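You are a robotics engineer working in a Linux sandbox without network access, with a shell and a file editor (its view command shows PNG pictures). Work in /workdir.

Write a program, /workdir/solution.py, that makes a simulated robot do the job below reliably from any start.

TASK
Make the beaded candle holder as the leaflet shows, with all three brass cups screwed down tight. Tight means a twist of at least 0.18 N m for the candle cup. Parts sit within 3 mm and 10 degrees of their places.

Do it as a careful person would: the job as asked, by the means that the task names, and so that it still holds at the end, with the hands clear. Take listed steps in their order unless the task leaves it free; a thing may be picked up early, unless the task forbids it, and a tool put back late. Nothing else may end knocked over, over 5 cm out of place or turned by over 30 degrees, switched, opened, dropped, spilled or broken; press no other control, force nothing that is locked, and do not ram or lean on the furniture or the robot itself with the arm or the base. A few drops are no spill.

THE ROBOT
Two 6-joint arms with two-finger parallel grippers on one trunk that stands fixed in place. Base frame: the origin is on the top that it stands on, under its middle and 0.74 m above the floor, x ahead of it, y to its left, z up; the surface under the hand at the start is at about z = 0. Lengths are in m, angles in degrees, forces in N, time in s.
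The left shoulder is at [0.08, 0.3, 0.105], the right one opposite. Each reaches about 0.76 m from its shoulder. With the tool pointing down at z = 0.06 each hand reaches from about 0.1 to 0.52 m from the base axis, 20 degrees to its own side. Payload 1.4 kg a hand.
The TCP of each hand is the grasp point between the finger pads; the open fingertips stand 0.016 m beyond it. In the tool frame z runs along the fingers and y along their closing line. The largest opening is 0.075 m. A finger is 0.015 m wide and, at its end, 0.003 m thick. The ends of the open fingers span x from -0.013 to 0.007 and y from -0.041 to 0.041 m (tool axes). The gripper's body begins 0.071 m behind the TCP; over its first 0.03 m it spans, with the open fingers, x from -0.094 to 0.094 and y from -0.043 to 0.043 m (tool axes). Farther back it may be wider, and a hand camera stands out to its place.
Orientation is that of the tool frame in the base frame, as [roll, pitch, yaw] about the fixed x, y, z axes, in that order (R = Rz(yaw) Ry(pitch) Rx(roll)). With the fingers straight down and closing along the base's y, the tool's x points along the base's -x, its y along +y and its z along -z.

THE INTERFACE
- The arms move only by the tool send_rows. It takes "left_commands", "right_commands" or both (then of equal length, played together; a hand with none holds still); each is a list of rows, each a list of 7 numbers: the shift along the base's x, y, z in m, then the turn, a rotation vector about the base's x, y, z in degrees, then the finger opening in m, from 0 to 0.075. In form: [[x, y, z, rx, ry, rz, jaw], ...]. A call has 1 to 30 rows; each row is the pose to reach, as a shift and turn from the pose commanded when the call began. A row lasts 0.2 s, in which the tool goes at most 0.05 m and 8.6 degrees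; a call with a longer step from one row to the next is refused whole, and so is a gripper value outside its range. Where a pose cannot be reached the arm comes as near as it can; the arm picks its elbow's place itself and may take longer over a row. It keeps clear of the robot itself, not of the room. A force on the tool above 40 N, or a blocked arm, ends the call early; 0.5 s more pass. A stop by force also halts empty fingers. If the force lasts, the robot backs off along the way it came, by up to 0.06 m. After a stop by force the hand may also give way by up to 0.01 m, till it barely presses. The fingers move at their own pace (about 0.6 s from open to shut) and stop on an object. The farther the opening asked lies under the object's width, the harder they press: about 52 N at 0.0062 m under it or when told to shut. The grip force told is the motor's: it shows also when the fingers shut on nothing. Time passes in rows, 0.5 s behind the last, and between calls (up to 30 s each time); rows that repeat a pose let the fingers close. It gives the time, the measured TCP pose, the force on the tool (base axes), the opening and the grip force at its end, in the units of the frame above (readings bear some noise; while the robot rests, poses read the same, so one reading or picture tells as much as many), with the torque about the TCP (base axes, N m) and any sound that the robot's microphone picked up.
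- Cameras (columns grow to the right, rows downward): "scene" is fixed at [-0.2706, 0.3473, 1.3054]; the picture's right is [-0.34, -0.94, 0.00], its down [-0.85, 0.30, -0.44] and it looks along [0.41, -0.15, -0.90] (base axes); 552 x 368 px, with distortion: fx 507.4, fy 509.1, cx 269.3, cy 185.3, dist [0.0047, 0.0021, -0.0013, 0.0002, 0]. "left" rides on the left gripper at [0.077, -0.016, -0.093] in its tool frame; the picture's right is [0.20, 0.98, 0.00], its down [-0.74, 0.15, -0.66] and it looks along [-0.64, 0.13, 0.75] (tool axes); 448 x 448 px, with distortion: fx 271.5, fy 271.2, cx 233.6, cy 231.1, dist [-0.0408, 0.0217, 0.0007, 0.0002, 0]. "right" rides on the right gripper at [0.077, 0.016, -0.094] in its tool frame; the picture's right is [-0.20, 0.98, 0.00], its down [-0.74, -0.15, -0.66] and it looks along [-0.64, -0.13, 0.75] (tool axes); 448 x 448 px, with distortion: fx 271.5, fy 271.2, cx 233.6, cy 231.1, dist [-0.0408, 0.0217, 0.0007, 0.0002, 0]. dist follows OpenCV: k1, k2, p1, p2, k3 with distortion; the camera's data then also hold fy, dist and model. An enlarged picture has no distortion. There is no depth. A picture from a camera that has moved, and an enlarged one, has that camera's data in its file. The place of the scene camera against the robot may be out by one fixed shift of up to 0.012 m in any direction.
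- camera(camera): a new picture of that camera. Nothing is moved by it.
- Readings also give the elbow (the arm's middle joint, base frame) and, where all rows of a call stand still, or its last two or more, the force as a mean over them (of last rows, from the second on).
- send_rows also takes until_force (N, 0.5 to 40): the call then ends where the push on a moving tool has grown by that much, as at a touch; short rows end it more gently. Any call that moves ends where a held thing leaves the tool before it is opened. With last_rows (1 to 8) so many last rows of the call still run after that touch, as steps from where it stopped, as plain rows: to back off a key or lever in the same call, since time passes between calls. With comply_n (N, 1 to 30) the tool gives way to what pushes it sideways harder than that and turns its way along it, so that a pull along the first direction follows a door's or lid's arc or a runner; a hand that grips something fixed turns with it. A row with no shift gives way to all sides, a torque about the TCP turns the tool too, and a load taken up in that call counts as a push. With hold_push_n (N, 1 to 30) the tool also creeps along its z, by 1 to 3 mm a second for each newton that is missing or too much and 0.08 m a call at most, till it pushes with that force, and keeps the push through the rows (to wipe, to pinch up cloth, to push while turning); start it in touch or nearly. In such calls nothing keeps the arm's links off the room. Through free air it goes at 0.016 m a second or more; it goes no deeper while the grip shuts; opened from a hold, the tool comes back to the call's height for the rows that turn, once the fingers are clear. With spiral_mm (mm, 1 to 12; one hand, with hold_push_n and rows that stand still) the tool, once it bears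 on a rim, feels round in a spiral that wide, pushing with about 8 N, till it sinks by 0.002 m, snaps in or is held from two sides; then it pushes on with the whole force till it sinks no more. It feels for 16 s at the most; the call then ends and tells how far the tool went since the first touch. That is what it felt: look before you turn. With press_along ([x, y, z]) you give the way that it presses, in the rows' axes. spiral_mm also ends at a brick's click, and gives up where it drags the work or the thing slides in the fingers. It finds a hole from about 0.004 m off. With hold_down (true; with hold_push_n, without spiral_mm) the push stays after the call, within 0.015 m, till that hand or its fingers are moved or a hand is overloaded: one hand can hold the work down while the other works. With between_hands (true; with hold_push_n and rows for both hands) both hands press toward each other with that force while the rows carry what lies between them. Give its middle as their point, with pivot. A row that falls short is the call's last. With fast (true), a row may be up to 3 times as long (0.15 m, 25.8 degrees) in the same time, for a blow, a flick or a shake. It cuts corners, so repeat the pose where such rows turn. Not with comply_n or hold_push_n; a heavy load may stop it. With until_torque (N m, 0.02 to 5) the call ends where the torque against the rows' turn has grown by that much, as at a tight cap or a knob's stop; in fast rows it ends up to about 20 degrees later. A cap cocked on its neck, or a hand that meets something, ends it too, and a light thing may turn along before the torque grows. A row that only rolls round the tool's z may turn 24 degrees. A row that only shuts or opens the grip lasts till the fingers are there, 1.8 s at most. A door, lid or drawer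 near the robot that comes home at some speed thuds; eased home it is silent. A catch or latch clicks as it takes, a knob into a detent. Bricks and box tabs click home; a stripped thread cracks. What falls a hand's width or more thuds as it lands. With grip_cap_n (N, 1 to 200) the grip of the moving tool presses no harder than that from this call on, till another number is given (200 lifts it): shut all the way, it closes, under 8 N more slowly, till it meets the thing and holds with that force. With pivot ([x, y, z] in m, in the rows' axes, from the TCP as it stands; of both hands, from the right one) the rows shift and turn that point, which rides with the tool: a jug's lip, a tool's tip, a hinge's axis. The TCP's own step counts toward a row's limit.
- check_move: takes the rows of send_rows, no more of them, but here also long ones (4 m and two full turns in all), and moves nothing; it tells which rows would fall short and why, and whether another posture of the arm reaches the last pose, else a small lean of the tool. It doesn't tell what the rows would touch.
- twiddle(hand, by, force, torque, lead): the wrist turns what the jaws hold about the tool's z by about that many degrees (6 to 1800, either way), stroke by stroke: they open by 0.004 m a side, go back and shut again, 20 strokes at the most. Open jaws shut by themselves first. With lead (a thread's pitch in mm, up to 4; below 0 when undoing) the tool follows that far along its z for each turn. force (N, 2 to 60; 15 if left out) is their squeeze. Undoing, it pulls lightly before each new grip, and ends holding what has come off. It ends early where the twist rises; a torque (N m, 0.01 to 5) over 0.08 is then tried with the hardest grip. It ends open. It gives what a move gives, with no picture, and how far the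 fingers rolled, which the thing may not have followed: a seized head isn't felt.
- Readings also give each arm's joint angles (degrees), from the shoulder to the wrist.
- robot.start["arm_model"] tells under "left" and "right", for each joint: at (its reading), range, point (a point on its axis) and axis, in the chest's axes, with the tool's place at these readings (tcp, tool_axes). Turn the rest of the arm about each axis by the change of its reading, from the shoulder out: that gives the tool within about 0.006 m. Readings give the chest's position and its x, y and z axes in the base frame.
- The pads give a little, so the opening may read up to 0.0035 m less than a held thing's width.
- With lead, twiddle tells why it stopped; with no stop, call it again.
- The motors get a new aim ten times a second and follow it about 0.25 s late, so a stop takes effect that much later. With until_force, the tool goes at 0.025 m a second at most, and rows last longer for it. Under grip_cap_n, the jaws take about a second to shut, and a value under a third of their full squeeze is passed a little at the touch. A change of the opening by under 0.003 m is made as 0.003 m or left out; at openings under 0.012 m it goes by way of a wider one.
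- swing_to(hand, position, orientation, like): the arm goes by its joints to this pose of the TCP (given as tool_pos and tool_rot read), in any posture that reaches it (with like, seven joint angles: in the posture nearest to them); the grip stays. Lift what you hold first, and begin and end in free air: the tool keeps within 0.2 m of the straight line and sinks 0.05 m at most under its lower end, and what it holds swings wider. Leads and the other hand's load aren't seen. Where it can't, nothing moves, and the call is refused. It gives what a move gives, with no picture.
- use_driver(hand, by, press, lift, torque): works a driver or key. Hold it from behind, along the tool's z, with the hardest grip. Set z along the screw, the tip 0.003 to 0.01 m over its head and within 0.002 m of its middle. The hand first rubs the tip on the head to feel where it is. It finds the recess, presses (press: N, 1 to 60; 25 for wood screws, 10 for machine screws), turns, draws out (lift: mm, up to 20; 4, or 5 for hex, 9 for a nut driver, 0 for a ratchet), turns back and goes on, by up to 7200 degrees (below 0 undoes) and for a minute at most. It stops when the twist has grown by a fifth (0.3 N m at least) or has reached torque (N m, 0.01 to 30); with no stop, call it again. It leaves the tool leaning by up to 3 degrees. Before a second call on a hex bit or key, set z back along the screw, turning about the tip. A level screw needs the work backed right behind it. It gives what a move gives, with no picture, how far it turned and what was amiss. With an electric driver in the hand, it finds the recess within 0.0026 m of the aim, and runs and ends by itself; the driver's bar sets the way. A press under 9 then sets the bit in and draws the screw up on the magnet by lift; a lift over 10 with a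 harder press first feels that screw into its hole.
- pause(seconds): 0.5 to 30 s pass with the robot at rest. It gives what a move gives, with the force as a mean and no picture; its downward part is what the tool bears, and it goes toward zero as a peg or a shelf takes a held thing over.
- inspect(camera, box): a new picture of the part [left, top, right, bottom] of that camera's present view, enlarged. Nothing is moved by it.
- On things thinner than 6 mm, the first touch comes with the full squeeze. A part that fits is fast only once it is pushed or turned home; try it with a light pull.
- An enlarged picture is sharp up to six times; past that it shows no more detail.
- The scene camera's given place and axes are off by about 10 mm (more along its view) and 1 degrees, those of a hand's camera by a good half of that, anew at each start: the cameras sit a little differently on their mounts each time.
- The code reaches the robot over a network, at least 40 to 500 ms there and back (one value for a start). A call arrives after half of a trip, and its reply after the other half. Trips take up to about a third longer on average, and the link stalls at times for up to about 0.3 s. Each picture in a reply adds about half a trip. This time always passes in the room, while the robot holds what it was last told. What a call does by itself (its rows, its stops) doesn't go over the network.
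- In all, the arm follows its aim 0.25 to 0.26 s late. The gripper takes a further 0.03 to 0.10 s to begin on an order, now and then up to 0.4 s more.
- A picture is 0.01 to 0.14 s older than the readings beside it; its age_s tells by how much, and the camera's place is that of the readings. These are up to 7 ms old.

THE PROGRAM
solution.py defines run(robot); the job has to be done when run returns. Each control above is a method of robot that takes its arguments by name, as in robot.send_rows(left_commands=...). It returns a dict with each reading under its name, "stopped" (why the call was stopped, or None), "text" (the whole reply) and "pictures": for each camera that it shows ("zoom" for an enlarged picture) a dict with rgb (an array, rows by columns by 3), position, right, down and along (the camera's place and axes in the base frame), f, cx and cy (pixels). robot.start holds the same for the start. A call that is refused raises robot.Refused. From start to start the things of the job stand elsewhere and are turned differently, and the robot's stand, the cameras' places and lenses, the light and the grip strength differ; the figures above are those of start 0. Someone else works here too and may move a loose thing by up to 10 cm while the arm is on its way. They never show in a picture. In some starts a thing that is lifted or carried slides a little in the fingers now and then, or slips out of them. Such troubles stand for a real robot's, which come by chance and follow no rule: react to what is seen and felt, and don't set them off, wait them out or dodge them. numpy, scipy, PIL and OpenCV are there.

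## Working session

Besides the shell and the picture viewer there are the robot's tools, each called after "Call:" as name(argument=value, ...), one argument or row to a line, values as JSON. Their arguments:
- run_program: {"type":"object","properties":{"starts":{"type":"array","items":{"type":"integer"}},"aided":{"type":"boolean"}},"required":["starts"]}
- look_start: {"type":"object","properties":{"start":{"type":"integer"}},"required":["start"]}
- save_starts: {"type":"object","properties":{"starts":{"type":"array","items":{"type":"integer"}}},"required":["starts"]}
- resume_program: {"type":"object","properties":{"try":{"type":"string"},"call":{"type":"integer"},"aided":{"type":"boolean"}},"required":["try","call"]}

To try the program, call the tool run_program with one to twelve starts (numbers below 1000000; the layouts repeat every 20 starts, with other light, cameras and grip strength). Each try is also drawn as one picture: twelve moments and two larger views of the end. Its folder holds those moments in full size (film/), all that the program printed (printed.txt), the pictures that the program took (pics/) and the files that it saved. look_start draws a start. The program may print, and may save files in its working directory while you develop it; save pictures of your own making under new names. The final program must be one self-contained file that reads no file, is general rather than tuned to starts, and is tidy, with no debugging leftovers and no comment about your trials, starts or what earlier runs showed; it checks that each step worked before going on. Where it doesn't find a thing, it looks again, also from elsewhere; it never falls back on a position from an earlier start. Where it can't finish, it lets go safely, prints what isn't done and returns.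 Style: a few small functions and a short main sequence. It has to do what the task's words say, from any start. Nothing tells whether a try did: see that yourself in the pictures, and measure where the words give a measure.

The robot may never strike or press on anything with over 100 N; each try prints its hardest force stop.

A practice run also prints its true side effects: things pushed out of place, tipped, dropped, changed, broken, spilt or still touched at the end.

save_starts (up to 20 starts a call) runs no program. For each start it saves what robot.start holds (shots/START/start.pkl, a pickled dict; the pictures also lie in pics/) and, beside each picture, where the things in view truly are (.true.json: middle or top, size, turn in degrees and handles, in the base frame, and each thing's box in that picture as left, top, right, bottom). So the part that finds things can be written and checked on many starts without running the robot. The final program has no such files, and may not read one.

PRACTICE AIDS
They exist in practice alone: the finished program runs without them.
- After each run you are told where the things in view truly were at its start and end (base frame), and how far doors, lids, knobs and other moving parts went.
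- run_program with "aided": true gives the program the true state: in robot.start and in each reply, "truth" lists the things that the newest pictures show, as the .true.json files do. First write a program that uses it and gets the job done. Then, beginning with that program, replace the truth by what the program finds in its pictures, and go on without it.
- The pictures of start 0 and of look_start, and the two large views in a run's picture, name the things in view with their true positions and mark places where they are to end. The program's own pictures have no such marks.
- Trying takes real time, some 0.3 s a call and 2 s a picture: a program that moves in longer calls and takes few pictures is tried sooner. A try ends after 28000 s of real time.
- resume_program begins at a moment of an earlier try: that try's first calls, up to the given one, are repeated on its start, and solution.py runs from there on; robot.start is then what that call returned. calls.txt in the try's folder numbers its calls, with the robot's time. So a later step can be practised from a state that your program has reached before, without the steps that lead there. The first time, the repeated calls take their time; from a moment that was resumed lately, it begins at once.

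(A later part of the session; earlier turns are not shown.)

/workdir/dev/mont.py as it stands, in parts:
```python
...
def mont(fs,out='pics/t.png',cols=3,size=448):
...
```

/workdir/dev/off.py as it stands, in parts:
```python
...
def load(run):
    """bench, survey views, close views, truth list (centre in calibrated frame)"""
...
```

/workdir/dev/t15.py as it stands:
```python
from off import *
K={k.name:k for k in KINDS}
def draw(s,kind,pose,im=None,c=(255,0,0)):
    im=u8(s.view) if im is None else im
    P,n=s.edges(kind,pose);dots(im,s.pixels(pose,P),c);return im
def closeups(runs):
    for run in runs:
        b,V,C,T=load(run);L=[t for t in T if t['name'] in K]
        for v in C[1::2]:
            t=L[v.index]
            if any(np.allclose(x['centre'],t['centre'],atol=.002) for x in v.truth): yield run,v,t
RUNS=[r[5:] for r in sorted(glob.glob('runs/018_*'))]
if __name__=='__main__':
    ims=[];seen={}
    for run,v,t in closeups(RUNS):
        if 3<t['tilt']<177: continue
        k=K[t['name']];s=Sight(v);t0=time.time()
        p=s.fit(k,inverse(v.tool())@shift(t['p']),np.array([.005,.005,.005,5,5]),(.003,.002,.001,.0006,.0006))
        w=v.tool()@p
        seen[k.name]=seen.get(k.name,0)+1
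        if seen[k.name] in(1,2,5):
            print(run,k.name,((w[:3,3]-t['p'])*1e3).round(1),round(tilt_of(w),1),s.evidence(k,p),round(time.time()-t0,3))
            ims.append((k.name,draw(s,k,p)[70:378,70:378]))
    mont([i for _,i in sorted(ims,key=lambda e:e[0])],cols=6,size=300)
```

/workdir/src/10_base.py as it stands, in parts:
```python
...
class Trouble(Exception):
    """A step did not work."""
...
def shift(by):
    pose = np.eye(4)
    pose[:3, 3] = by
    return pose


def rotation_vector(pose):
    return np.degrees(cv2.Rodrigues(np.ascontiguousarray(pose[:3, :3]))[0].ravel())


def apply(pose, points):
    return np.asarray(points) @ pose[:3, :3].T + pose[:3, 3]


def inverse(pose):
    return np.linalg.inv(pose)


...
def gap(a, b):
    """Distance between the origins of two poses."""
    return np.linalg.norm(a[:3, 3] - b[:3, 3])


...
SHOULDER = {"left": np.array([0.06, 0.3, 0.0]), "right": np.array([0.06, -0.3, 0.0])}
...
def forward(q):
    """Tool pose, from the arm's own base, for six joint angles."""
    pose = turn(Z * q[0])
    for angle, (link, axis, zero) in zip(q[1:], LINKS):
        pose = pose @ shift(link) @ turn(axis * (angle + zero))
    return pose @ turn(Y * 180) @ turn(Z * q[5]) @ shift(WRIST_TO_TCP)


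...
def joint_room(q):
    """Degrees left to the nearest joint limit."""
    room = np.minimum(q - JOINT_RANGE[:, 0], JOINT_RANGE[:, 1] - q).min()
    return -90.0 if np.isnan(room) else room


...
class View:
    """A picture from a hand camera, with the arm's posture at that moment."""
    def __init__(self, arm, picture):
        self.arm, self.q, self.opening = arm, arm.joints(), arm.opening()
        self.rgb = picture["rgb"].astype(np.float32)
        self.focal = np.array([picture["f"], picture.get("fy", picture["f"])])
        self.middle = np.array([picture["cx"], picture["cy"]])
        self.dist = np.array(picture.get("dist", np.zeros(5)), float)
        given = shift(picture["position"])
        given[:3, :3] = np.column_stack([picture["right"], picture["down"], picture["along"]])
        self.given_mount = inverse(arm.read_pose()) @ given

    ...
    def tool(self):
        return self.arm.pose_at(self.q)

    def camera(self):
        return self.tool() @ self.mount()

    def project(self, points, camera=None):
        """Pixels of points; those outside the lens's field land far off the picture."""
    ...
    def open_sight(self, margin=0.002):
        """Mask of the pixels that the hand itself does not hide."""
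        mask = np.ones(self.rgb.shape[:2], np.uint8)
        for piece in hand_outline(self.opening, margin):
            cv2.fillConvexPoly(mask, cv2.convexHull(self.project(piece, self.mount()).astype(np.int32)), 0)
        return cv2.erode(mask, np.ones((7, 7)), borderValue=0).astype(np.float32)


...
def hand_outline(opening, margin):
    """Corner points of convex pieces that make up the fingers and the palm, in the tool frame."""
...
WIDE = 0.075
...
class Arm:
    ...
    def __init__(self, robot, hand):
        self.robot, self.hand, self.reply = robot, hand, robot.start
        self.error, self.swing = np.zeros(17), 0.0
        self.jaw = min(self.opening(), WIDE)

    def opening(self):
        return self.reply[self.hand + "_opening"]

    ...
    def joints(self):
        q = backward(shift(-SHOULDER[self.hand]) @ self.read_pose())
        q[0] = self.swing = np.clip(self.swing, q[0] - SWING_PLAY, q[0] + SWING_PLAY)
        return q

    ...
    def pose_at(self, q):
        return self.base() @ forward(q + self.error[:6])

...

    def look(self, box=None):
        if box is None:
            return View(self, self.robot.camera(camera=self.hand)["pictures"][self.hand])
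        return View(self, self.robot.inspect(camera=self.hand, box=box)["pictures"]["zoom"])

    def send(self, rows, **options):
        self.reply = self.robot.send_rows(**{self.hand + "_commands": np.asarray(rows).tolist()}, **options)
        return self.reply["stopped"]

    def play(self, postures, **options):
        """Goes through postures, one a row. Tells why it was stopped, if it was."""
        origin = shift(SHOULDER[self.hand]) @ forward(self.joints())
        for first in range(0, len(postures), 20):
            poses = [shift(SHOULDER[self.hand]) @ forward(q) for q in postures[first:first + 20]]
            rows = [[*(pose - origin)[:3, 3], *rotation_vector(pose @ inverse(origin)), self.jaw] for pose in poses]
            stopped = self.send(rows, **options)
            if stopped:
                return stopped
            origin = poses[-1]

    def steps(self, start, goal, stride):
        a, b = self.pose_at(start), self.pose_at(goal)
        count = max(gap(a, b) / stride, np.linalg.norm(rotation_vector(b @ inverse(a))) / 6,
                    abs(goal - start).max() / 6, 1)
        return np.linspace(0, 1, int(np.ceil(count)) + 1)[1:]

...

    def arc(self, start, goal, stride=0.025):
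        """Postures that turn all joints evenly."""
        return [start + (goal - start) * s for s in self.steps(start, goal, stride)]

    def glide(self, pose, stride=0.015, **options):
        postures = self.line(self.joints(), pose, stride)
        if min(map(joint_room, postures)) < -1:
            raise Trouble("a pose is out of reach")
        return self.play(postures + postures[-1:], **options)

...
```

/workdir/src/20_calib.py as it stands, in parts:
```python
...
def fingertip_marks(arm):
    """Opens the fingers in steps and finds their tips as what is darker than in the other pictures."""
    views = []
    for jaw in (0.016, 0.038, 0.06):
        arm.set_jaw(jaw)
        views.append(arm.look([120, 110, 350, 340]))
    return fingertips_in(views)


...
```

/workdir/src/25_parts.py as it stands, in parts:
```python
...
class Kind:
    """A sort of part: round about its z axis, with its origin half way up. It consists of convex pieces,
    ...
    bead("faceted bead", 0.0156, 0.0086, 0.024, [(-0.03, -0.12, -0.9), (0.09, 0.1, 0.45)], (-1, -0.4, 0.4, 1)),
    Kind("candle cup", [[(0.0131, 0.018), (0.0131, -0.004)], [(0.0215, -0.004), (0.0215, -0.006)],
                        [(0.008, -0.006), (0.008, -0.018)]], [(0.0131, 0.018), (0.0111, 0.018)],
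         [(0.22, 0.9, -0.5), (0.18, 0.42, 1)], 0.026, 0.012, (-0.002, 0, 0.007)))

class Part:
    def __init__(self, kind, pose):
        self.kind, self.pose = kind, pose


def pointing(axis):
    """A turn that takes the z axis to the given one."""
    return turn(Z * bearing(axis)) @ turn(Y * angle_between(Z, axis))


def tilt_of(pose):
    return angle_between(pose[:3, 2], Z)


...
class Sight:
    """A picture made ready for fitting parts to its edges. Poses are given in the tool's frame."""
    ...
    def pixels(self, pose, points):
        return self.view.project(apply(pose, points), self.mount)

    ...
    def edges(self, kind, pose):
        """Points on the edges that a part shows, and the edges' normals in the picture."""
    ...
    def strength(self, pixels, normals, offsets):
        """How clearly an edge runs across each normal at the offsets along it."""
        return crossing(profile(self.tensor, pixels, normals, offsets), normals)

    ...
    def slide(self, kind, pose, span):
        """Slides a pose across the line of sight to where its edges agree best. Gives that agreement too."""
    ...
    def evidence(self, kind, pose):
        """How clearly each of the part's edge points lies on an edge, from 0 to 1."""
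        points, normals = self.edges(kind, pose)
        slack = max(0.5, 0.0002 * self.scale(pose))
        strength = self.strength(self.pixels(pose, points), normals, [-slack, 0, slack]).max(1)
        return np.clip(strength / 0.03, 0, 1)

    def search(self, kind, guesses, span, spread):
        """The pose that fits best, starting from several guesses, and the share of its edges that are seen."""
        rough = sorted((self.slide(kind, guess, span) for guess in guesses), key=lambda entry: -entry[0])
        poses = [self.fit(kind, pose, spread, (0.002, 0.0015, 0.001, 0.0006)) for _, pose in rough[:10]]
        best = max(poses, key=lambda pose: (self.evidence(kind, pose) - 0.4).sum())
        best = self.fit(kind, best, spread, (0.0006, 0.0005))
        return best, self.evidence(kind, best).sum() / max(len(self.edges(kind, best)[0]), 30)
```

```bash
cd /workdir && cat >> src/25_parts.py <<'E'


def all_turns(kind, count=140):
    """Turns that point a part's axis every way, upright first. A bead's two ends are alike."""
    z, angle = np.linspace(1, -1, count), np.arange(count) * np.pi * (3 - 5 ** 0.5)
    axes = np.column_stack([np.sqrt(1 - z * z) * np.cos(angle), np.sqrt(1 - z * z) * np.sin(angle), z])
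    return [pointing(axis) for axis in axes if kind is CUP or axis[2] > -0.02]
E
cat > dev/t19.py <<'E'
from t15 import *
rng=np.random.default_rng(int(sys.argv[1]) if len(sys.argv)>1 else 0)
ims=[]
for run,v,t in closeups(RUNS):
    k=K[t['name']];t0=time.time();s=Sight(v)
    p0=t['p']+[*rng.uniform(-.007,.007,2),0]
    G=[inverse(v.tool())@shift(p0)@R for R in all_turns(k)]
    p,share=s.search(k,G,.012,np.array([.005,.005,.005,15,15]))
    w=v.tool()@p;tl=tilt_of(w)
    if k is not CUP: tl=min(tl,180-tl)
    tt=t['tilt'] if k is CUP else min(t['tilt'],180-t['tilt'])
    bad=abs(tl-tt)>5
    print(run[4:],k.name[:5],((w[:3,3]-t['p'])*1e3).round(1),round(tl),tt,round(share,2),round(time.time()-t0,1),'BAD'*int(bad))
    if bad or tt>3: ims.append(draw(s,k,p)[70:378,70:378])
mont(ims,cols=6,size=260)
E
python dev/t19.py
```

```text
start0 candl [ 0.5 -1.2  3.4] 44 46 0.71 0.6 
start0 candl [ 0.3 -0.2  1. ] 44 46 0.83 0.6 
start0 candl [-0.9  0.5  2.7] 42 46 0.91 0.6 
start0 large [ 1.9 -1.5  4.1] 0 0 1.0 0.3 
start0 large [ 2.  -1.3  3.9] 1 0 0.96 0.2 
start0 small [-0.1  2.  -0.1] 2 0 0.98 0.2 
start0 disc  [-2.3 -0.1  3.9] 0 0 0.97 0.2 
start0 disc  [-0.   0.1  4.2] 1 0 1.0 0.2 
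start0 round [-0.4  0.4  1.9] 0 0 1.0 0.2 
start0 round [ 0.5 -0.8  2.5] 1 0 0.98 0.2 
start0 facet [1.  2.5 2.1] 1 0 0.97 0.2 
start0 facet [0.8 1.8 0.8] 1 0 0.92 0.2 
start0 candl [6.2 2.1 0.6] 1 0 0.78 0.6 
start0 candl [ 1.7  4.1 -4.4] 2 0 0.7 0.5 
start11 small [1.6 1.7 1.8] 74 74 1.0 0.2 
start11 small [0.3 1.9 0.9] 66 74 1.0 0.2 BAD
start11 large [1.8 0.1 3. ] 0 0 1.0 0.3 
start11 large [1.4 0.2 2.3] 0 0 0.96 0.3 
start11 disc  [ 1.1 -1.6  3.8] 0 0 0.99 0.3 
start11 disc  [ 0.4 -0.1  4. ] 1 0 1.0 0.2 
start11 round [3.  1.7 3.7] 0 0 0.97 0.2 
start11 round [0.4 0.6 3.9] 0 0 0.97 0.2 
start11 facet [-0.4 -0.8  2.9] 1 0 0.99 0.2 
start11 facet [ 1.4 -0.5  0.9] 1 0 0.95 0.2 
start11 small [2.  0.4 0.2] 1 0 1.0 0.2 
start11 small [ 0.4 -1.   0.4] 1 0 1.0 0.2 
start11 candl [3.5 3.6 3.2] 2 0 0.83 0.6 
start11 candl [1.2 1.7 4.4] 3 0 0.85 0.6 
start17 round [0.3 0.1 1.2] 61 61 0.95 0.2 
start17 round [ 0.4 -0.2  0.2] 50 61 0.84 0.2 BAD
start17 round [0.2 0.5 0.8] 62 61 0.98 0.2 
start17 large [-0.3 -1.   4.2] 1 0 0.99 0.2 
start17 large [-0.1 -2.   4.4] 1 0 0.96 0.2 
start17 small [2.3 2.4 1.6] 1 0 0.97 0.2 
start17 small [0.1 1.8 1.6] 1 0 0.97 0.2 
start17 disc  [ 0.  -1.1  5.2] 1 0 0.97 0.2 
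start17 disc  [-1.2 -2.9  5.5] 1 0 1.0 0.2 
start17 round [ 0.6 -0.   1.7] 1 0 0.99 0.2 
start17 facet [0.7 2.8 2.2] 1 0 0.97 0.2 
start17 facet [-0.2  2.3  1. ] 0 0 0.97 0.2 
start17 candl [2.7 0.7 0.6] 3 0 0.89 0.5 
start17 candl [-0.1  1.6  2. ] 3 0 0.85 0.5 
start2 facet [2.9 1.6 3.4] 52 51 0.91 0.2 
start2 facet [2.9 2.2 2.3] 51 51 0.95 0.2 
start2 facet [1.2 2.5 3.8] 51 51 0.95 0.2 
start2 disc  [-0.7  0.8  4.7] 40 39 0.95 0.2 
start2 disc  [-0.5 -0.   4.9] 39 39 0.97 0.2 
start2 disc  [0.6 0.9 5.4] 38 39 0.95 0.2 
start2 large [ 0.7 -0.8  2.6] 1 0 1.0 0.2 
start2 large [ 0.3 -2.4  3.1] 1 0 0.94 0.2 
start2 small [ 0.9  0.  -0.2] 1 0 1.0 0.2 
start2 small [ 2.3  2.3 -1.2] 2 0 0.97 0.2 
start2 round [2.  0.1 1.3] 0 0 0.97 0.2 
start2 round [ 0.9 -0.4  1.8] 1 0 1.0 0.2 
start2 disc  [-0.1 -0.7  2.9] 0 0 0.95 0.2 
start2 disc  [ 0.7 -1.2  2.6] 0 0 0.95 0.2 
```

View /workdir/pics/t.png

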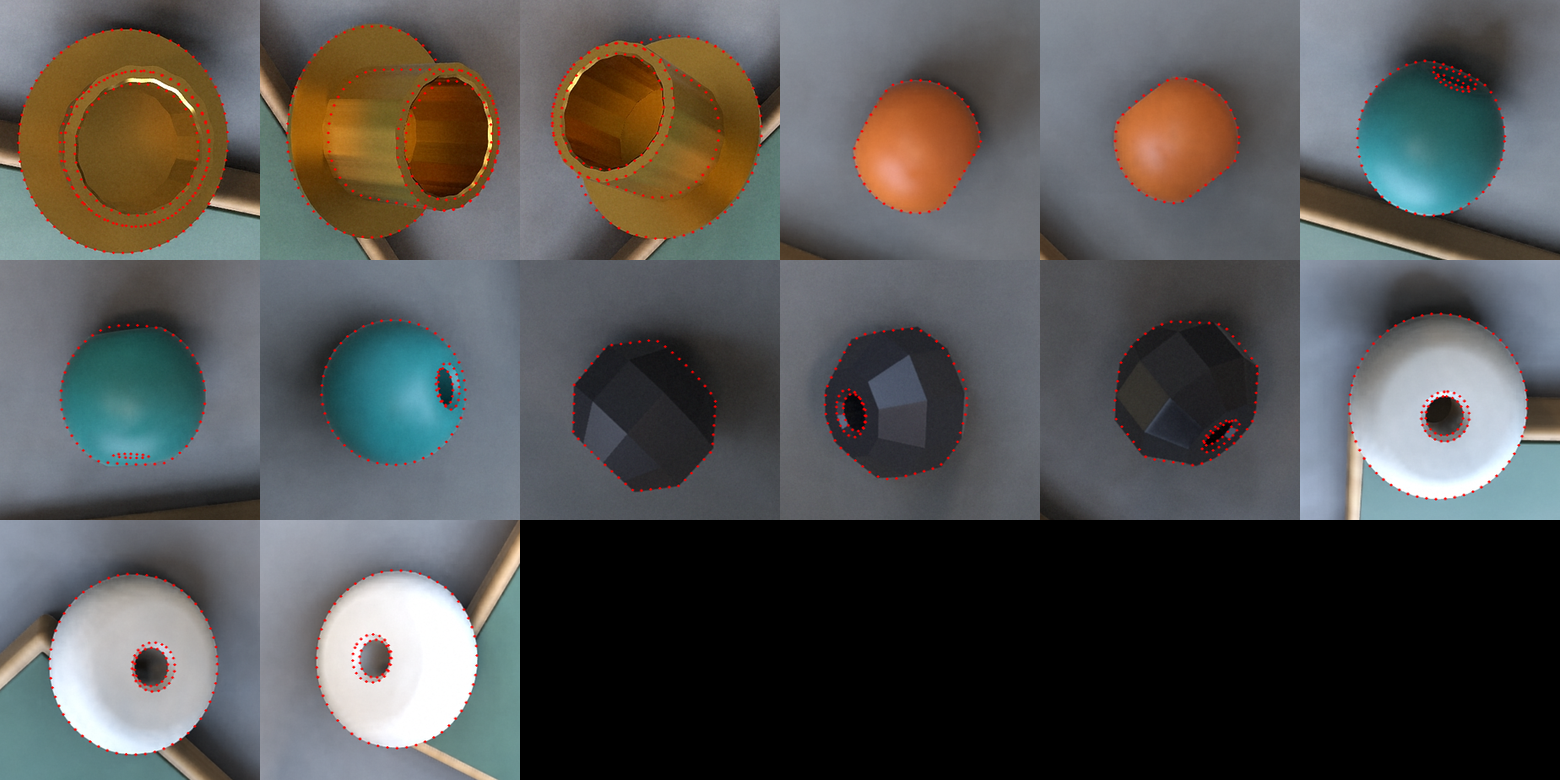

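```bash
cd /workdir && cat > dev/t20.py <<'E'
from t15 import *
rng=np.random.default_rng(0)
ims=[]
for run,v,t in closeups(RUNS):
    k=K[t['name']]
    if k is not CUP or t['tilt']>3: continue
    s=Sight(v)
    G=[inverse(v.tool())@shift(t['p'])@R for R in all_turns(k)]
    p,share=s.search(k,G,.012,np.array([.005,.005,.005,15,15]))
    w=v.tool()@p;print(run[4:],((w[:3,3]-t['p'])*1e3).round(1),round(tilt_of(w)),round(share,2))
    v.rgb=np.clip(v.rgb*1.5,0,255)
    ims.append(draw(s,k,p)[60:388,60:388])
mont(ims,cols=3,size=520)
E
python dev/t20.py
```

```text
start0 [4.2 1.4 2.1] 2 0.81
start0 [1.1 1.  3. ] 3 0.84
start11 [3.7 3.7 3.2] 3 0.89
start11 [1.1 1.6 4.5] 3 0.84
start17 [2.6 0.6 0.6] 3 0.91
start17 [-0.1  1.5  2.4] 4 0.83
```

View /workdir/pics/t.png

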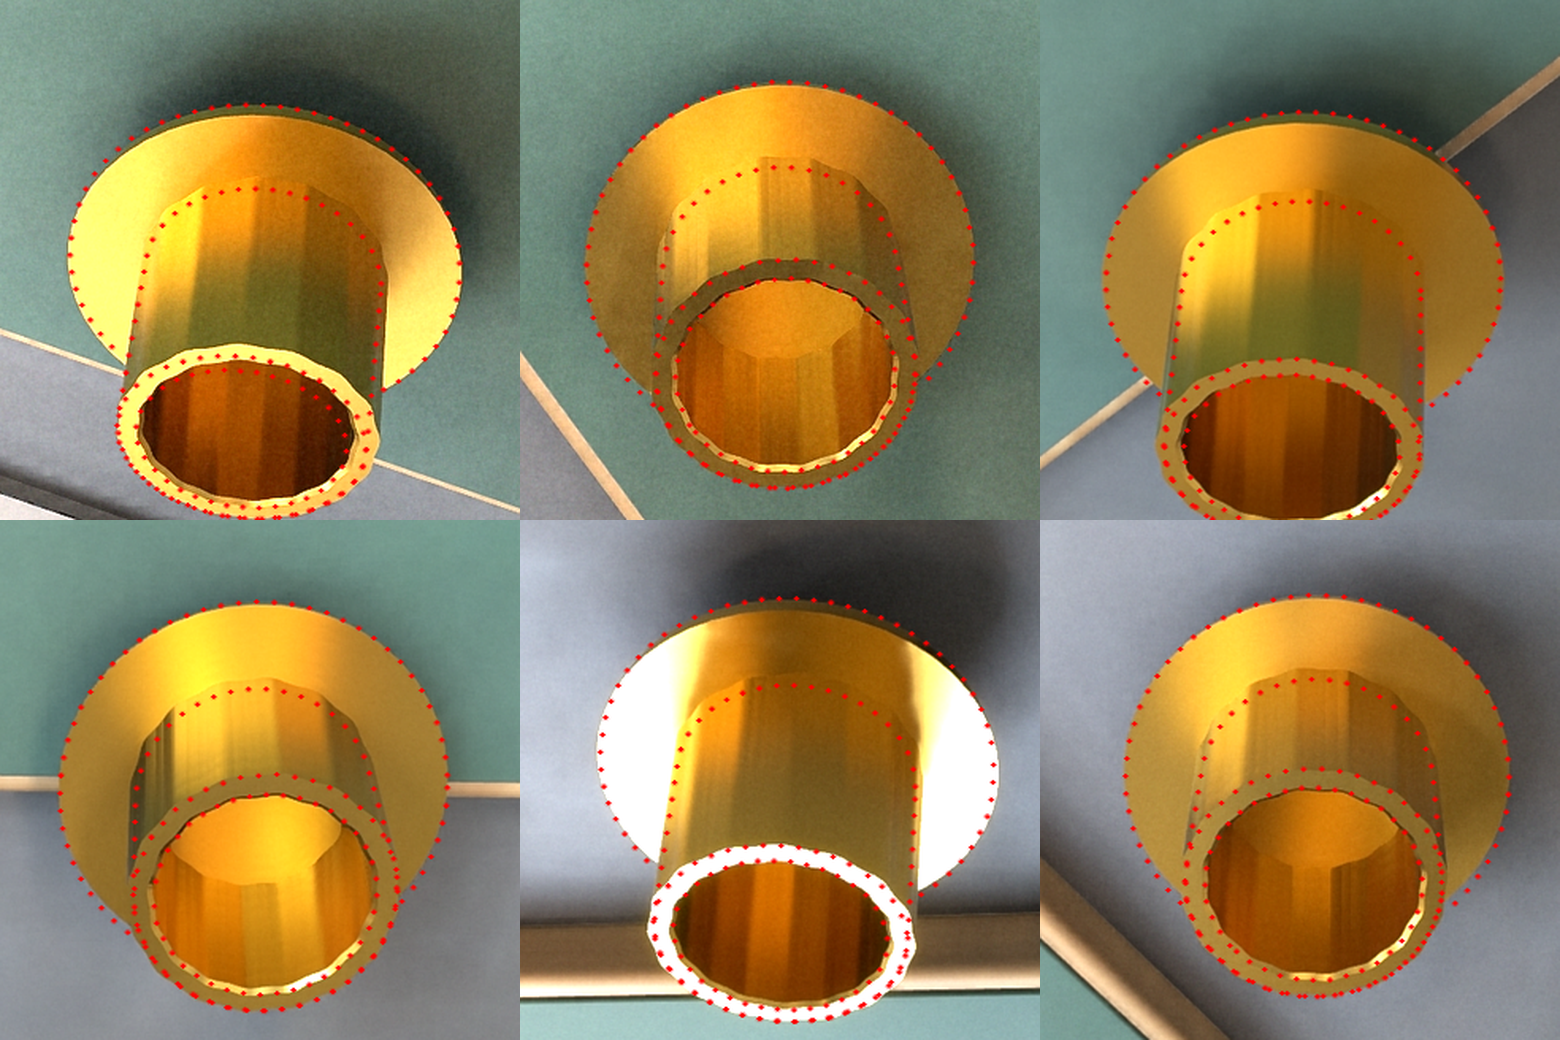

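```bash
cd /workdir && cat > dev/t21.py <<'E'
from t15 import *
def mk(v):
    ro,ri,zb,zt,zd,rd=v
    return Kind("candle cup", [[(ro, 0.018), (ro, zb)], [(rd, zt), (rd, zd)],[(0.008, zd), (0.008, -0.018)]], [(ro, 0.018), (ri, 0.018)],CUP.colour, 0.026, 0.012, (-0.002, 0, 0.007))
D=[(run,Sight(v),t) for run,v,t in closeups(RUNS) if t['name']==CUP.name and t['tilt']<3]
x=np.array([.0134,.011,-.006,-.0055,-.0075,.0215])
P=[inverse(s.view.tool())@shift(t['p']) for _,s,t in D]
sp=np.array([.005,.005,.005,.2,.2])
P=[s.slide(mk(x),p,.008)[1] for p,(_,s,t) in zip(P,D)]
def score(x,reaches=(.001,.0006)):
    k=mk(x);tot=0;Q=[]
    for p,(_,s,t) in zip(P,D):
        q=s.fit(k,p,sp,reaches);Q.append(q)
        pts,n=s.edges(k,q);st=s.strength(s.pixels(q,pts),n,[-.5,0,.5]).mean(1)
        tot+=np.sqrt(np.clip(st/.08,0,1)).mean()
    return tot/len(D),Q
best,P=score(x,(.003,.002,.001,.001,.0006))
for step in (.0008,.0004,.0004,.0002,.0002,.0001):
    for d in list(np.eye(6)[:5])+[np.array([0,0,1,1,1,0]),np.array([0,0,0,1,1,0]),np.array([1,1,0,0,0,0])]:
        for sg in (1,-1):
            sc,Q=score(x+sg*step*d)
            if sc>best: best,P,x=sc,Q,x+sg*step*d;break
    print(x*1e3,best)
ims=[]
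for p,(run,s,t) in zip(P,D):
    k=mk(x);p=s.fit(k,p,np.array([.005,.005,.005,15,15]),(.001,.0006,.0006));w=s.view.tool()@p;print(run[4:],((w[:3,3]-t['p'])*1e3).round(1),round(tilt_of(w),1),s.evidence(k,p).mean())
    s.view.rgb=np.clip(s.view.rgb*1.5,0,255);ims.append(draw(s,k,p)[60:388,60:388])
mont(ims,cols=3,size=520)
E
python dev/t21.py
```

```text
[14.2 11.8 -5.2 -3.9 -6.7 21.5] 0.7663883150506433
[13.8 11.4 -4.8 -3.1 -5.9 21.5] 0.8625037452701522
[13.8 11.8 -4.8 -3.1 -5.9 21.5] 0.8666416339327769
[13.8 11.8 -4.6 -2.7 -5.7 21.5] 0.8687787475051331
[13.8 11.8 -4.6 -3.1 -5.7 21.5] 0.869600793382148
[13.8 11.7 -4.4 -2.9 -5.4 21.5] 0.8729178056018162
start0 [4.5 1.6 1.2] 0.2 0.9762731338517933
start0 [1.5 1.9 0.1] 0.2 0.9402710298772518
start11 [3.7 3.6 2.5] 0.4 0.9622531105257728
start11 [1.  2.5 1.5] 0.2 0.9351741120392026
start17 [2.2 0.8 0.2] 0.2 0.9706371866450111
start17 [ 0.6  2.3 -0.8] 0.2 0.9241390715791488
```

View /workdir/pics/t.png

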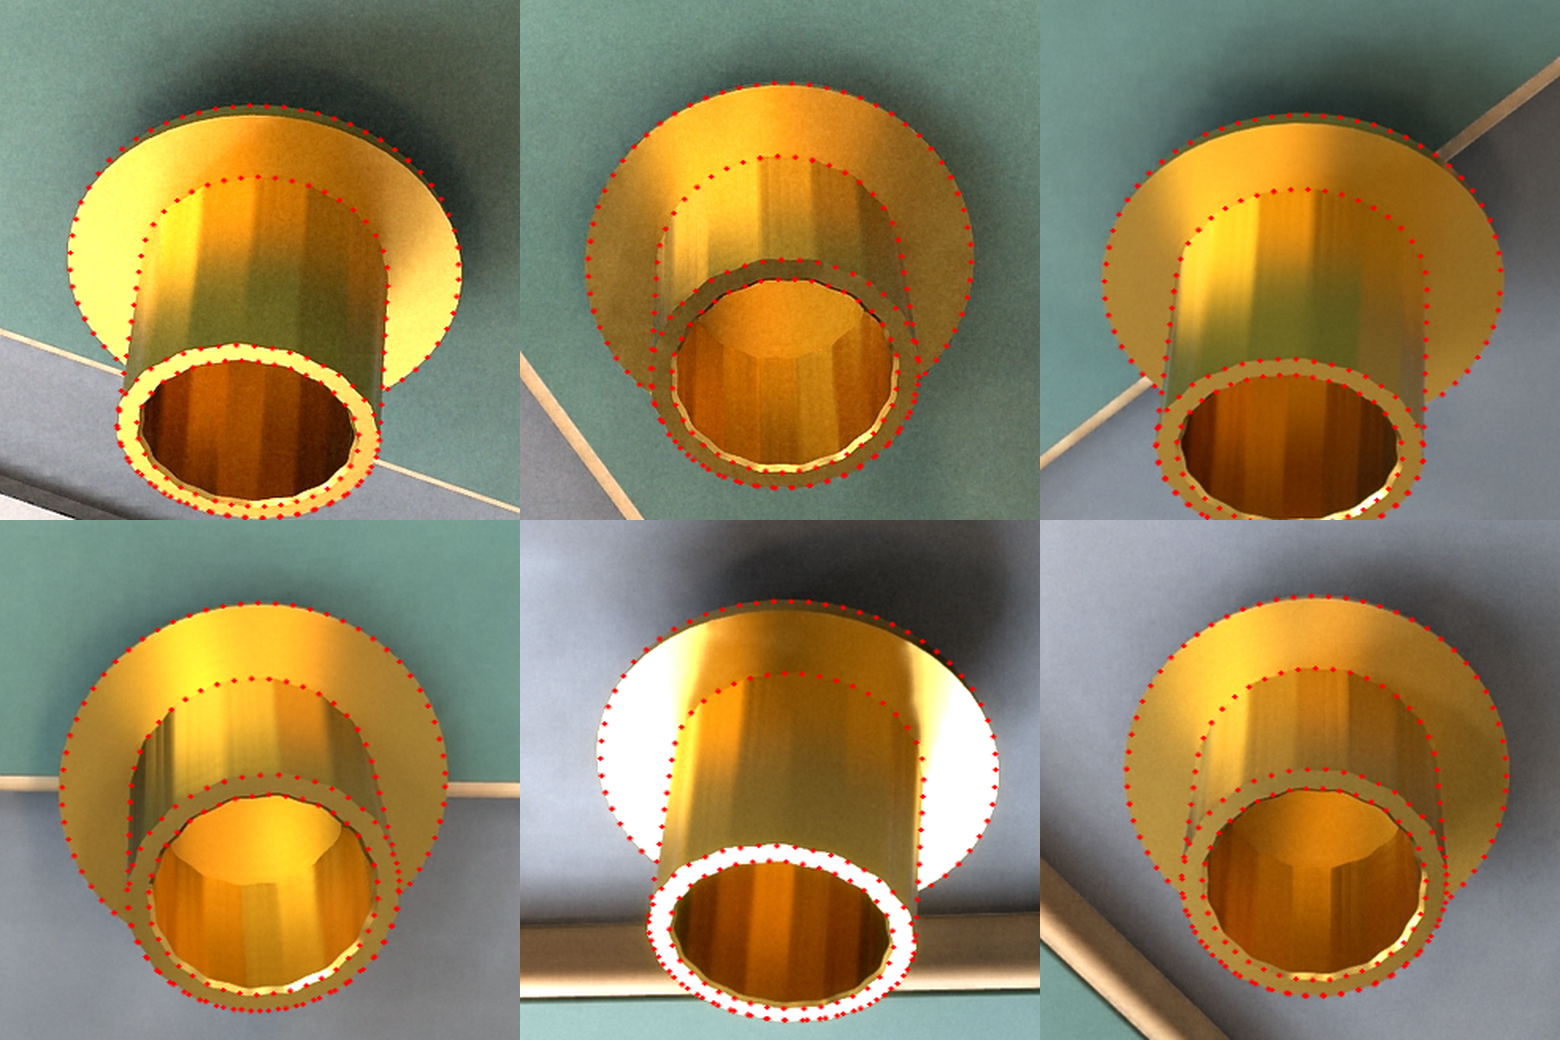

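```bash
cd /workdir
python - <<'E'
def sub(p,a,b,n=1):
    s=open(p).read();assert s.count(a)>=1,(p,a);open(p,'w').write(s.replace(a,b) if n==0 else s.replace(a,b,n))
p='src/25_parts.py'
sub(p,'''    Kind("candle cup", [[(0.0131, 0.018), (0.0131, -0.004)], [(0.0215, -0.004), (0.0215, -0.006)],
                        [(0.008, -0.006), (0.008, -0.018)]], [(0.0131, 0.018), (0.0111, 0.018)],
         [(0.22, 0.9, -0.5), (0.18, 0.42, 1)], 0.026, 0.012, (-0.002, 0, 0.007)))''',
'''    Kind("candle cup", [[(0.0138, 0.018), (0.0138, -0.0044)], [(0.0215, -0.0029), (0.0215, -0.0054)],
                        [(0.008, -0.0054), (0.008, -0.018)]], [(0.0138, 0.018), (0.0117, 0.018)],
         [(0.22, 0.9, -0.5), (0.18, 0.42, 1)], 0.0276, 0.012, (-0.002, 0, 0.007)))''')
sub(p,'''        self.kind, self.pose = kind, pose

''','''        self.kind, self.pose = kind, pose

    def points(self):
        return apply(self.pose, self.kind.points)

''')
p='src/10_base.py'
sub(p,'''        self.arm, self.q, self.opening = arm, arm.joints(), arm.opening()
''','''        self.arm, self.q, self.opening, self.load = arm, arm.joints(), arm.opening(), arm.load
''')
sub(p,'''        """Mask of the pixels that the hand itself does not hide."""
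        mask = np.ones(self.rgb.shape[:2], np.uint8)
        for piece in hand_outline(self.opening, margin):
''','''        """Mask of the pixels that neither the hand nor what it holds hides."""
        mask = np.ones(self.rgb.shape[:2], np.uint8)
        for piece in hand_outline(self.opening, margin) + ([self.load.points()] if self.load else []):
''')
sub(p,'''        self.jaw = min(self.opening(), WIDE)
''','''        self.jaw = min(self.opening(), WIDE)
        self.load = None  # the part in the fingers, with its pose in the tool's frame
        self.wide_view = View(self, robot.start["pictures"][hand])
''')
sub(p,'''    def look(self, box=None):
        if box is None:
            return View(self, self.robot.camera(camera=self.hand)["pictures"][self.hand])
        return View(self, self.robot.inspect(camera=self.hand, box=box)["pictures"]["zoom"])
''','''    def look(self):
        return View(self, self.robot.camera(camera=self.hand)["pictures"][self.hand])

    def close_up(self, point, width):
        """An enlarged picture of a given width round a point in the tool's frame."""
        wide, mount = self.wide_view, self.wide_view.mount()
        size = np.clip(width * wide.focal[0] / np.linalg.norm(point - mount[:3, 3]), 75, 300)
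        corner = np.clip(wide.project(point, mount) - size / 2, 0, len(wide.rgb) - size)
        box = [int(edge) for edge in (*corner, *(corner.astype(int) + int(size)))]
        return View(self, self.robot.inspect(camera=self.hand, box=box)["pictures"]["zoom"])
''')
sub(p,'''        self.reply = self.robot.send_rows(**{self.hand + "_commands": np.asarray(rows).tolist()}, **options)
        return self.reply["stopped"]
''','''        try:
            self.reply = self.robot.send_rows(**{self.hand + "_commands": np.asarray(rows).tolist()}, **options)
        except self.robot.Refused as refusal:
            raise Trouble(f"a move was refused: {refusal}")
        return self.reply["stopped"]
''')
sub(p,'''        origin = shift(SHOULDER[self.hand]) @ forward(self.joints())
        for first in range(0, len(postures), 20):
            poses = [shift(SHOULDER[self.hand]) @ forward(q) for q in postures[first:first + 20]]
''','''        if min(map(joint_room, postures)) < -2:
            raise Trouble("a pose is out of reach")
        postures = [q for a, b in zip([self.joints(), *postures], postures) for q in self.arc(a, b, 0.04, 7.5)]
        origin = shift(SHOULDER[self.hand]) @ forward(self.joints())
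        for first in range(0, len(postures), 30):
            poses = [shift(SHOULDER[self.hand]) @ forward(q) for q in postures[first:first + 30]]
''')
sub(p,'''    def steps(self, start, goal, stride):
        a, b = self.pose_at(start), self.pose_at(goal)
        count = max(gap(a, b) / stride, np.linalg.norm(rotation_vector(b @ inverse(a))) / 6,
                    abs(goal - start).max() / 6, 1)
''','''    def steps(self, start, goal, stride, swing=6):
        a, b = self.pose_at(start), self.pose_at(goal)
        count = max(gap(a, b) / stride, np.linalg.norm(rotation_vector(b @ inverse(a))) / swing,
                    abs(goal - start).max() / swing, 1)
''')
sub(p,'''    def arc(self, start, goal, stride=0.025):
        """Postures that turn all joints evenly."""
        return [start + (goal - start) * s for s in self.steps(start, goal, stride)]
''','''    def arc(self, start, goal, stride=0.025, swing=6):
        """Postures that turn all joints evenly."""
        if joint_room(goal) < -5:
            return [goal]
        return [start + (goal - start) * s for s in self.steps(start, goal, stride, swing)]
''')
sub(p,'''        if min(map(joint_room, postures)) < -1:
            raise Trouble("a pose is out of reach")
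        return self.play(postures + postures[-1:], **options)''','''        return self.play(postures + postures[-1:], **options)''')
p='src/20_calib.py'
sub(p,"arm.look([120, 110, 350, 340])","arm.close_up(Z * 0.012, 0.11)")
E
grep -n "pictures" -r dev/lib.py | head -3; python - <<'E'
import pickle
d=pickle.load(open('/workdir/shots/0/start.pkl','rb'));print({k:(list(v) if isinstance(v,dict) else type(v).__name__) for k,v in d.items()});print({k:v for k,v in d['pictures']['left'].items() if k!='rgb'})
E
cat runs/015_start6/printed.txt | cut -c1-150 | head -40; cat runs/016_start6/printed.txt | cut -c1-150 | head -40
```

```text
62:        p=r['pictures'][cam if box is None else 'zoom']
63:        s.log.append(dict(cam=cam,box=box,tag=tag,pic=p,r={k:v for k,v in s.r.items() if k not in('pictures','text')},truth=r.get('truth')))
{'stopped': 'NoneType', 'text': 'str', 'time_s': 'float', 'left_tool_pos': 'list', 'left_tool_rot': 'list', 'left_wrist_force': 'list', 'left_moment': 'list', 'left_opening': 'float', 'left_grasp_force': 'float', 'left_joint angles': 'list', 'left_elbow': 'list', 'right_tool_pos': 'list', 'right_tool_rot': 'list', 'right_wrist_force': 'list', 'right_moment': 'list', 'right_opening': 'float', 'right_grasp_force': 'float', 'right_joint angles': 'list', 'right_elbow': 'list', 'chest position': 'list', 'chest axes': 'list', 'pictures': ['scene', 'right', 'left'], 'arm_model': ['left', 'right']}
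{'position': array([0.3209, 0.2811, 0.2144]), 'right': array([-0.2024,  0.9793,  0.0022]), 'down': array([0.7502, 0.1536, 0.6431]), 'along': array([ 0.6295,  0.1319, -0.7658]), 'f': 271.5, 'cx': 233.6, 'cy': 231.1, 'fy': 271.2, 'dist': array([-0.0408,  0.0217,  0.0007,  0.0002,  0.    ]), 'model': 'radial', 'age_s': 0.038}
265 shut M [0.05, 0.07, 0.01] F [-1.0, -0.4, -0.9] 0.026 29.4 cup -116.0 foot [0.305, 0.235] -90.0 heading 126.4 None []
267 0 M [-0.16, -0.14, 0.06] F [0.9, -1.2, 0.1] 0.0257 26.9 cup -116.0 foot [0.305, 0.235] -90.0 heading 123.4 None []
269 1 M [-0.12, -0.04, 0.12] F [0.2, 0.9, 0.6] 0.0255 25.3 cup -116.0 foot [0.305, 0.235] -90.0 heading 119.0 None []
271 2 M [-0.2, -0.18, 0.17] F [-0.3, 0.2, 0.4] 0.0255 29.7 cup -118.0 foot [0.305, 0.235] -90.0 heading 116.1 None []
273 3 M [-0.04, -0.04, 0.29] F [0.8, -1.0, 0.3] 0.0255 29.2 cup -122.0 foot [0.305, 0.235] -90.0 heading 112.3 None []
275 4 M [-0.11, 0.12, 0.28] F [1.0, -1.6, 1.3] 0.0255 29.7 cup -125.0 foot [0.305, 0.235] -90.0 heading 108.6 None []
277 5 M [0.0, 0.13, 0.33] F [1.0, -0.9, 1.8] 0.0255 29.8 cup -128.0 foot [0.305, 0.235] -90.0 heading 104.6 None []
279 6 M [-0.12, 0.16, 0.42] F [2.5, -0.1, 1.6] 0.0255 29.9 cup -131.0 foot [0.305, 0.235] -90.0 heading 101.3 None []
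281 7 M [0.11, 0.19, 0.52] F [-0.6, -2.6, 0.9] 0.0257 30.7 cup -132.0 foot [0.305, 0.235] -90.0 heading 97.2 None []
283 8 M [0.18, 0.09, 0.45] F [0.9, -1.8, 0.9] 0.026 32.6 cup -133.0 foot [0.305, 0.235] -90.0 heading 93.2 None []
285 9 M [0.01, -0.06, 0.31] F [-3.1, -2.2, 0.1] 0.0262 29.7 cup -133.0 foot [0.305, 0.235] -90.0 heading 88.8 None []
Traceback (most recent call last):
  File "solution.py", line 784, in run
    a.set_jaw(.034);stroke(z,z,-50,30);a.settle(at(z,30),tries=3);a.set_jaw(0,force);tell('shut')
                    ~~~~~~^^^^^^^^^^^^
  File "solution.py", line 780, in stroke
    return a.play(P[1:]+P[-1:],**k)
           ~~~~~~^^^^^^^^^^^^^^^^^^
  File "solution.py", line 257, in play
    stopped = self.send(rows, **options)
  File "solution.py", line 248, in send
    self.reply = self.robot.send_rows(**{self.hand + "_commands": np.asarray(rows).tolist()}, **options)
                 ~~~~~~~~~~~~~~~~~~~~^^^^^^^^^^^^^^^^^^^^^^^^^^^^^^^^^^^^^^^^^^^^^^^^^^^^^^^^^^^^^^^^^^^
  File "solution.py", line 702, in call
    r = getattr(s.r, name)(**k)
Refused: row 1 steps farther than a row can; nothing moved
292 shut M [-0.03, -0.07, 0.05] F [-1.4, 0.1, 0.7] 0.0257 60.0 cup -133.0 foot [0.305, 0.235] -90.0 heading 126.9 None []
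294 0 M [0.03, -0.12, 0.42] F [0.1, -0.4, 0.3] 0.0257 60.1 cup -134.0 foot [0.305, 0.235] -90.0 heading 125.7 None []
296 1 M [-0.13, -0.17, 0.51] F [0.4, 0.1, 0.7] 0.0257 60.0 cup -137.0 foot [0.305, 0.235] -90.0 heading 122.0 None []
298 2 M [-0.14, -0.01, 0.5] F [0.4, -0.9, 0.7] 0.026 60.2 cup -138.0 foot [0.305, 0.235] -90.0 heading 118.2 None []
300 3 M [0.02, 0.04, 0.47] F [3.5, -1.4, 2.3] 0.026 60.1 cup -138.0 foot [0.305, 0.235] -90.0 heading 114.0 None []
302 4 M [0.01, -0.1, 0.54] F [-0.7, -1.3, 0.6] 0.026 59.9 cup -139.0 foot [0.305, 0.235] -90.0 heading 110.0 None []
304 5 M [-0.1, -0.07, 0.3] F [0.5, -1.1, -1.1] 0.0257 60.1 cup -139.0 foot [0.305, 0.235] -90.0 heading 105.1 None []
306 6 M [-0.18, -0.2, 0.01] F [0.3, 0.4, 1.1] 0.0255 60.5 cup -139.0 foot [0.305, 0.235] -90.0 heading 99.4 None []
308 7 M [-0.12, 0.03, 0.13] F [-1.7, -0.5, 3.1] 0.0253 60.0 cup -139.0 foot [0.305, 0.235] -90.0 heading 96.5 None []
310 8 M [-0.04, 0.04, 0.62] F [0.2, -1.7, 0.9] 0.025 59.6 cup -140.0 foot [0.305, 0.235] -90.0 heading 94.3 None []
312 9 M [-0.04, -0.02, 0.64] F [-1.2, -1.9, -0.5] 0.025 59.5 cup -142.0 foot [0.305, 0.235] -90.0 heading 91.1 None []
314 10 M [-0.16, 0.06, 0.57] F [-2.2, -0.2, 0.4] 0.025 60.4 cup -146.0 foot [0.302, 0.236] -92.0 heading 86.6 None []
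316 11 M [-0.19, 0.17, 0.49] F [-0.8, -1.1, 0.3] 0.025 60.1 cup -150.0 foot [0.298, 0.236] -95.0 heading 82.4 None []
318 12 M [0.19, -0.3, 0.56] F [-2.9, -1.8, 0.7] 0.025 60.2 cup -154.0 foot [0.291, 0.237] -99.0 heading 77.9 None []
320 13 M [0.16, -0.25, 0.56] F [-3.1, -1.9, -0.5] 0.025 60.1 cup -157.0 foot [0.286, 0.239] -102.0 heading 74.2 None []
322 14 M [-0.13, 0.22, 0.55] F [-1.8, -0.6, -0.3] 0.025 59.6 cup -160.0 foot [0.283, 0.241] -104.0 heading 71.2 None []
324 15 M [-0.03, -0.14, 0.49] F [-1.7, -0.4, 0.2] 0.025 59.7 cup -165.0 foot [0.276, 0.243] -109.0 heading 66.2 None []
```

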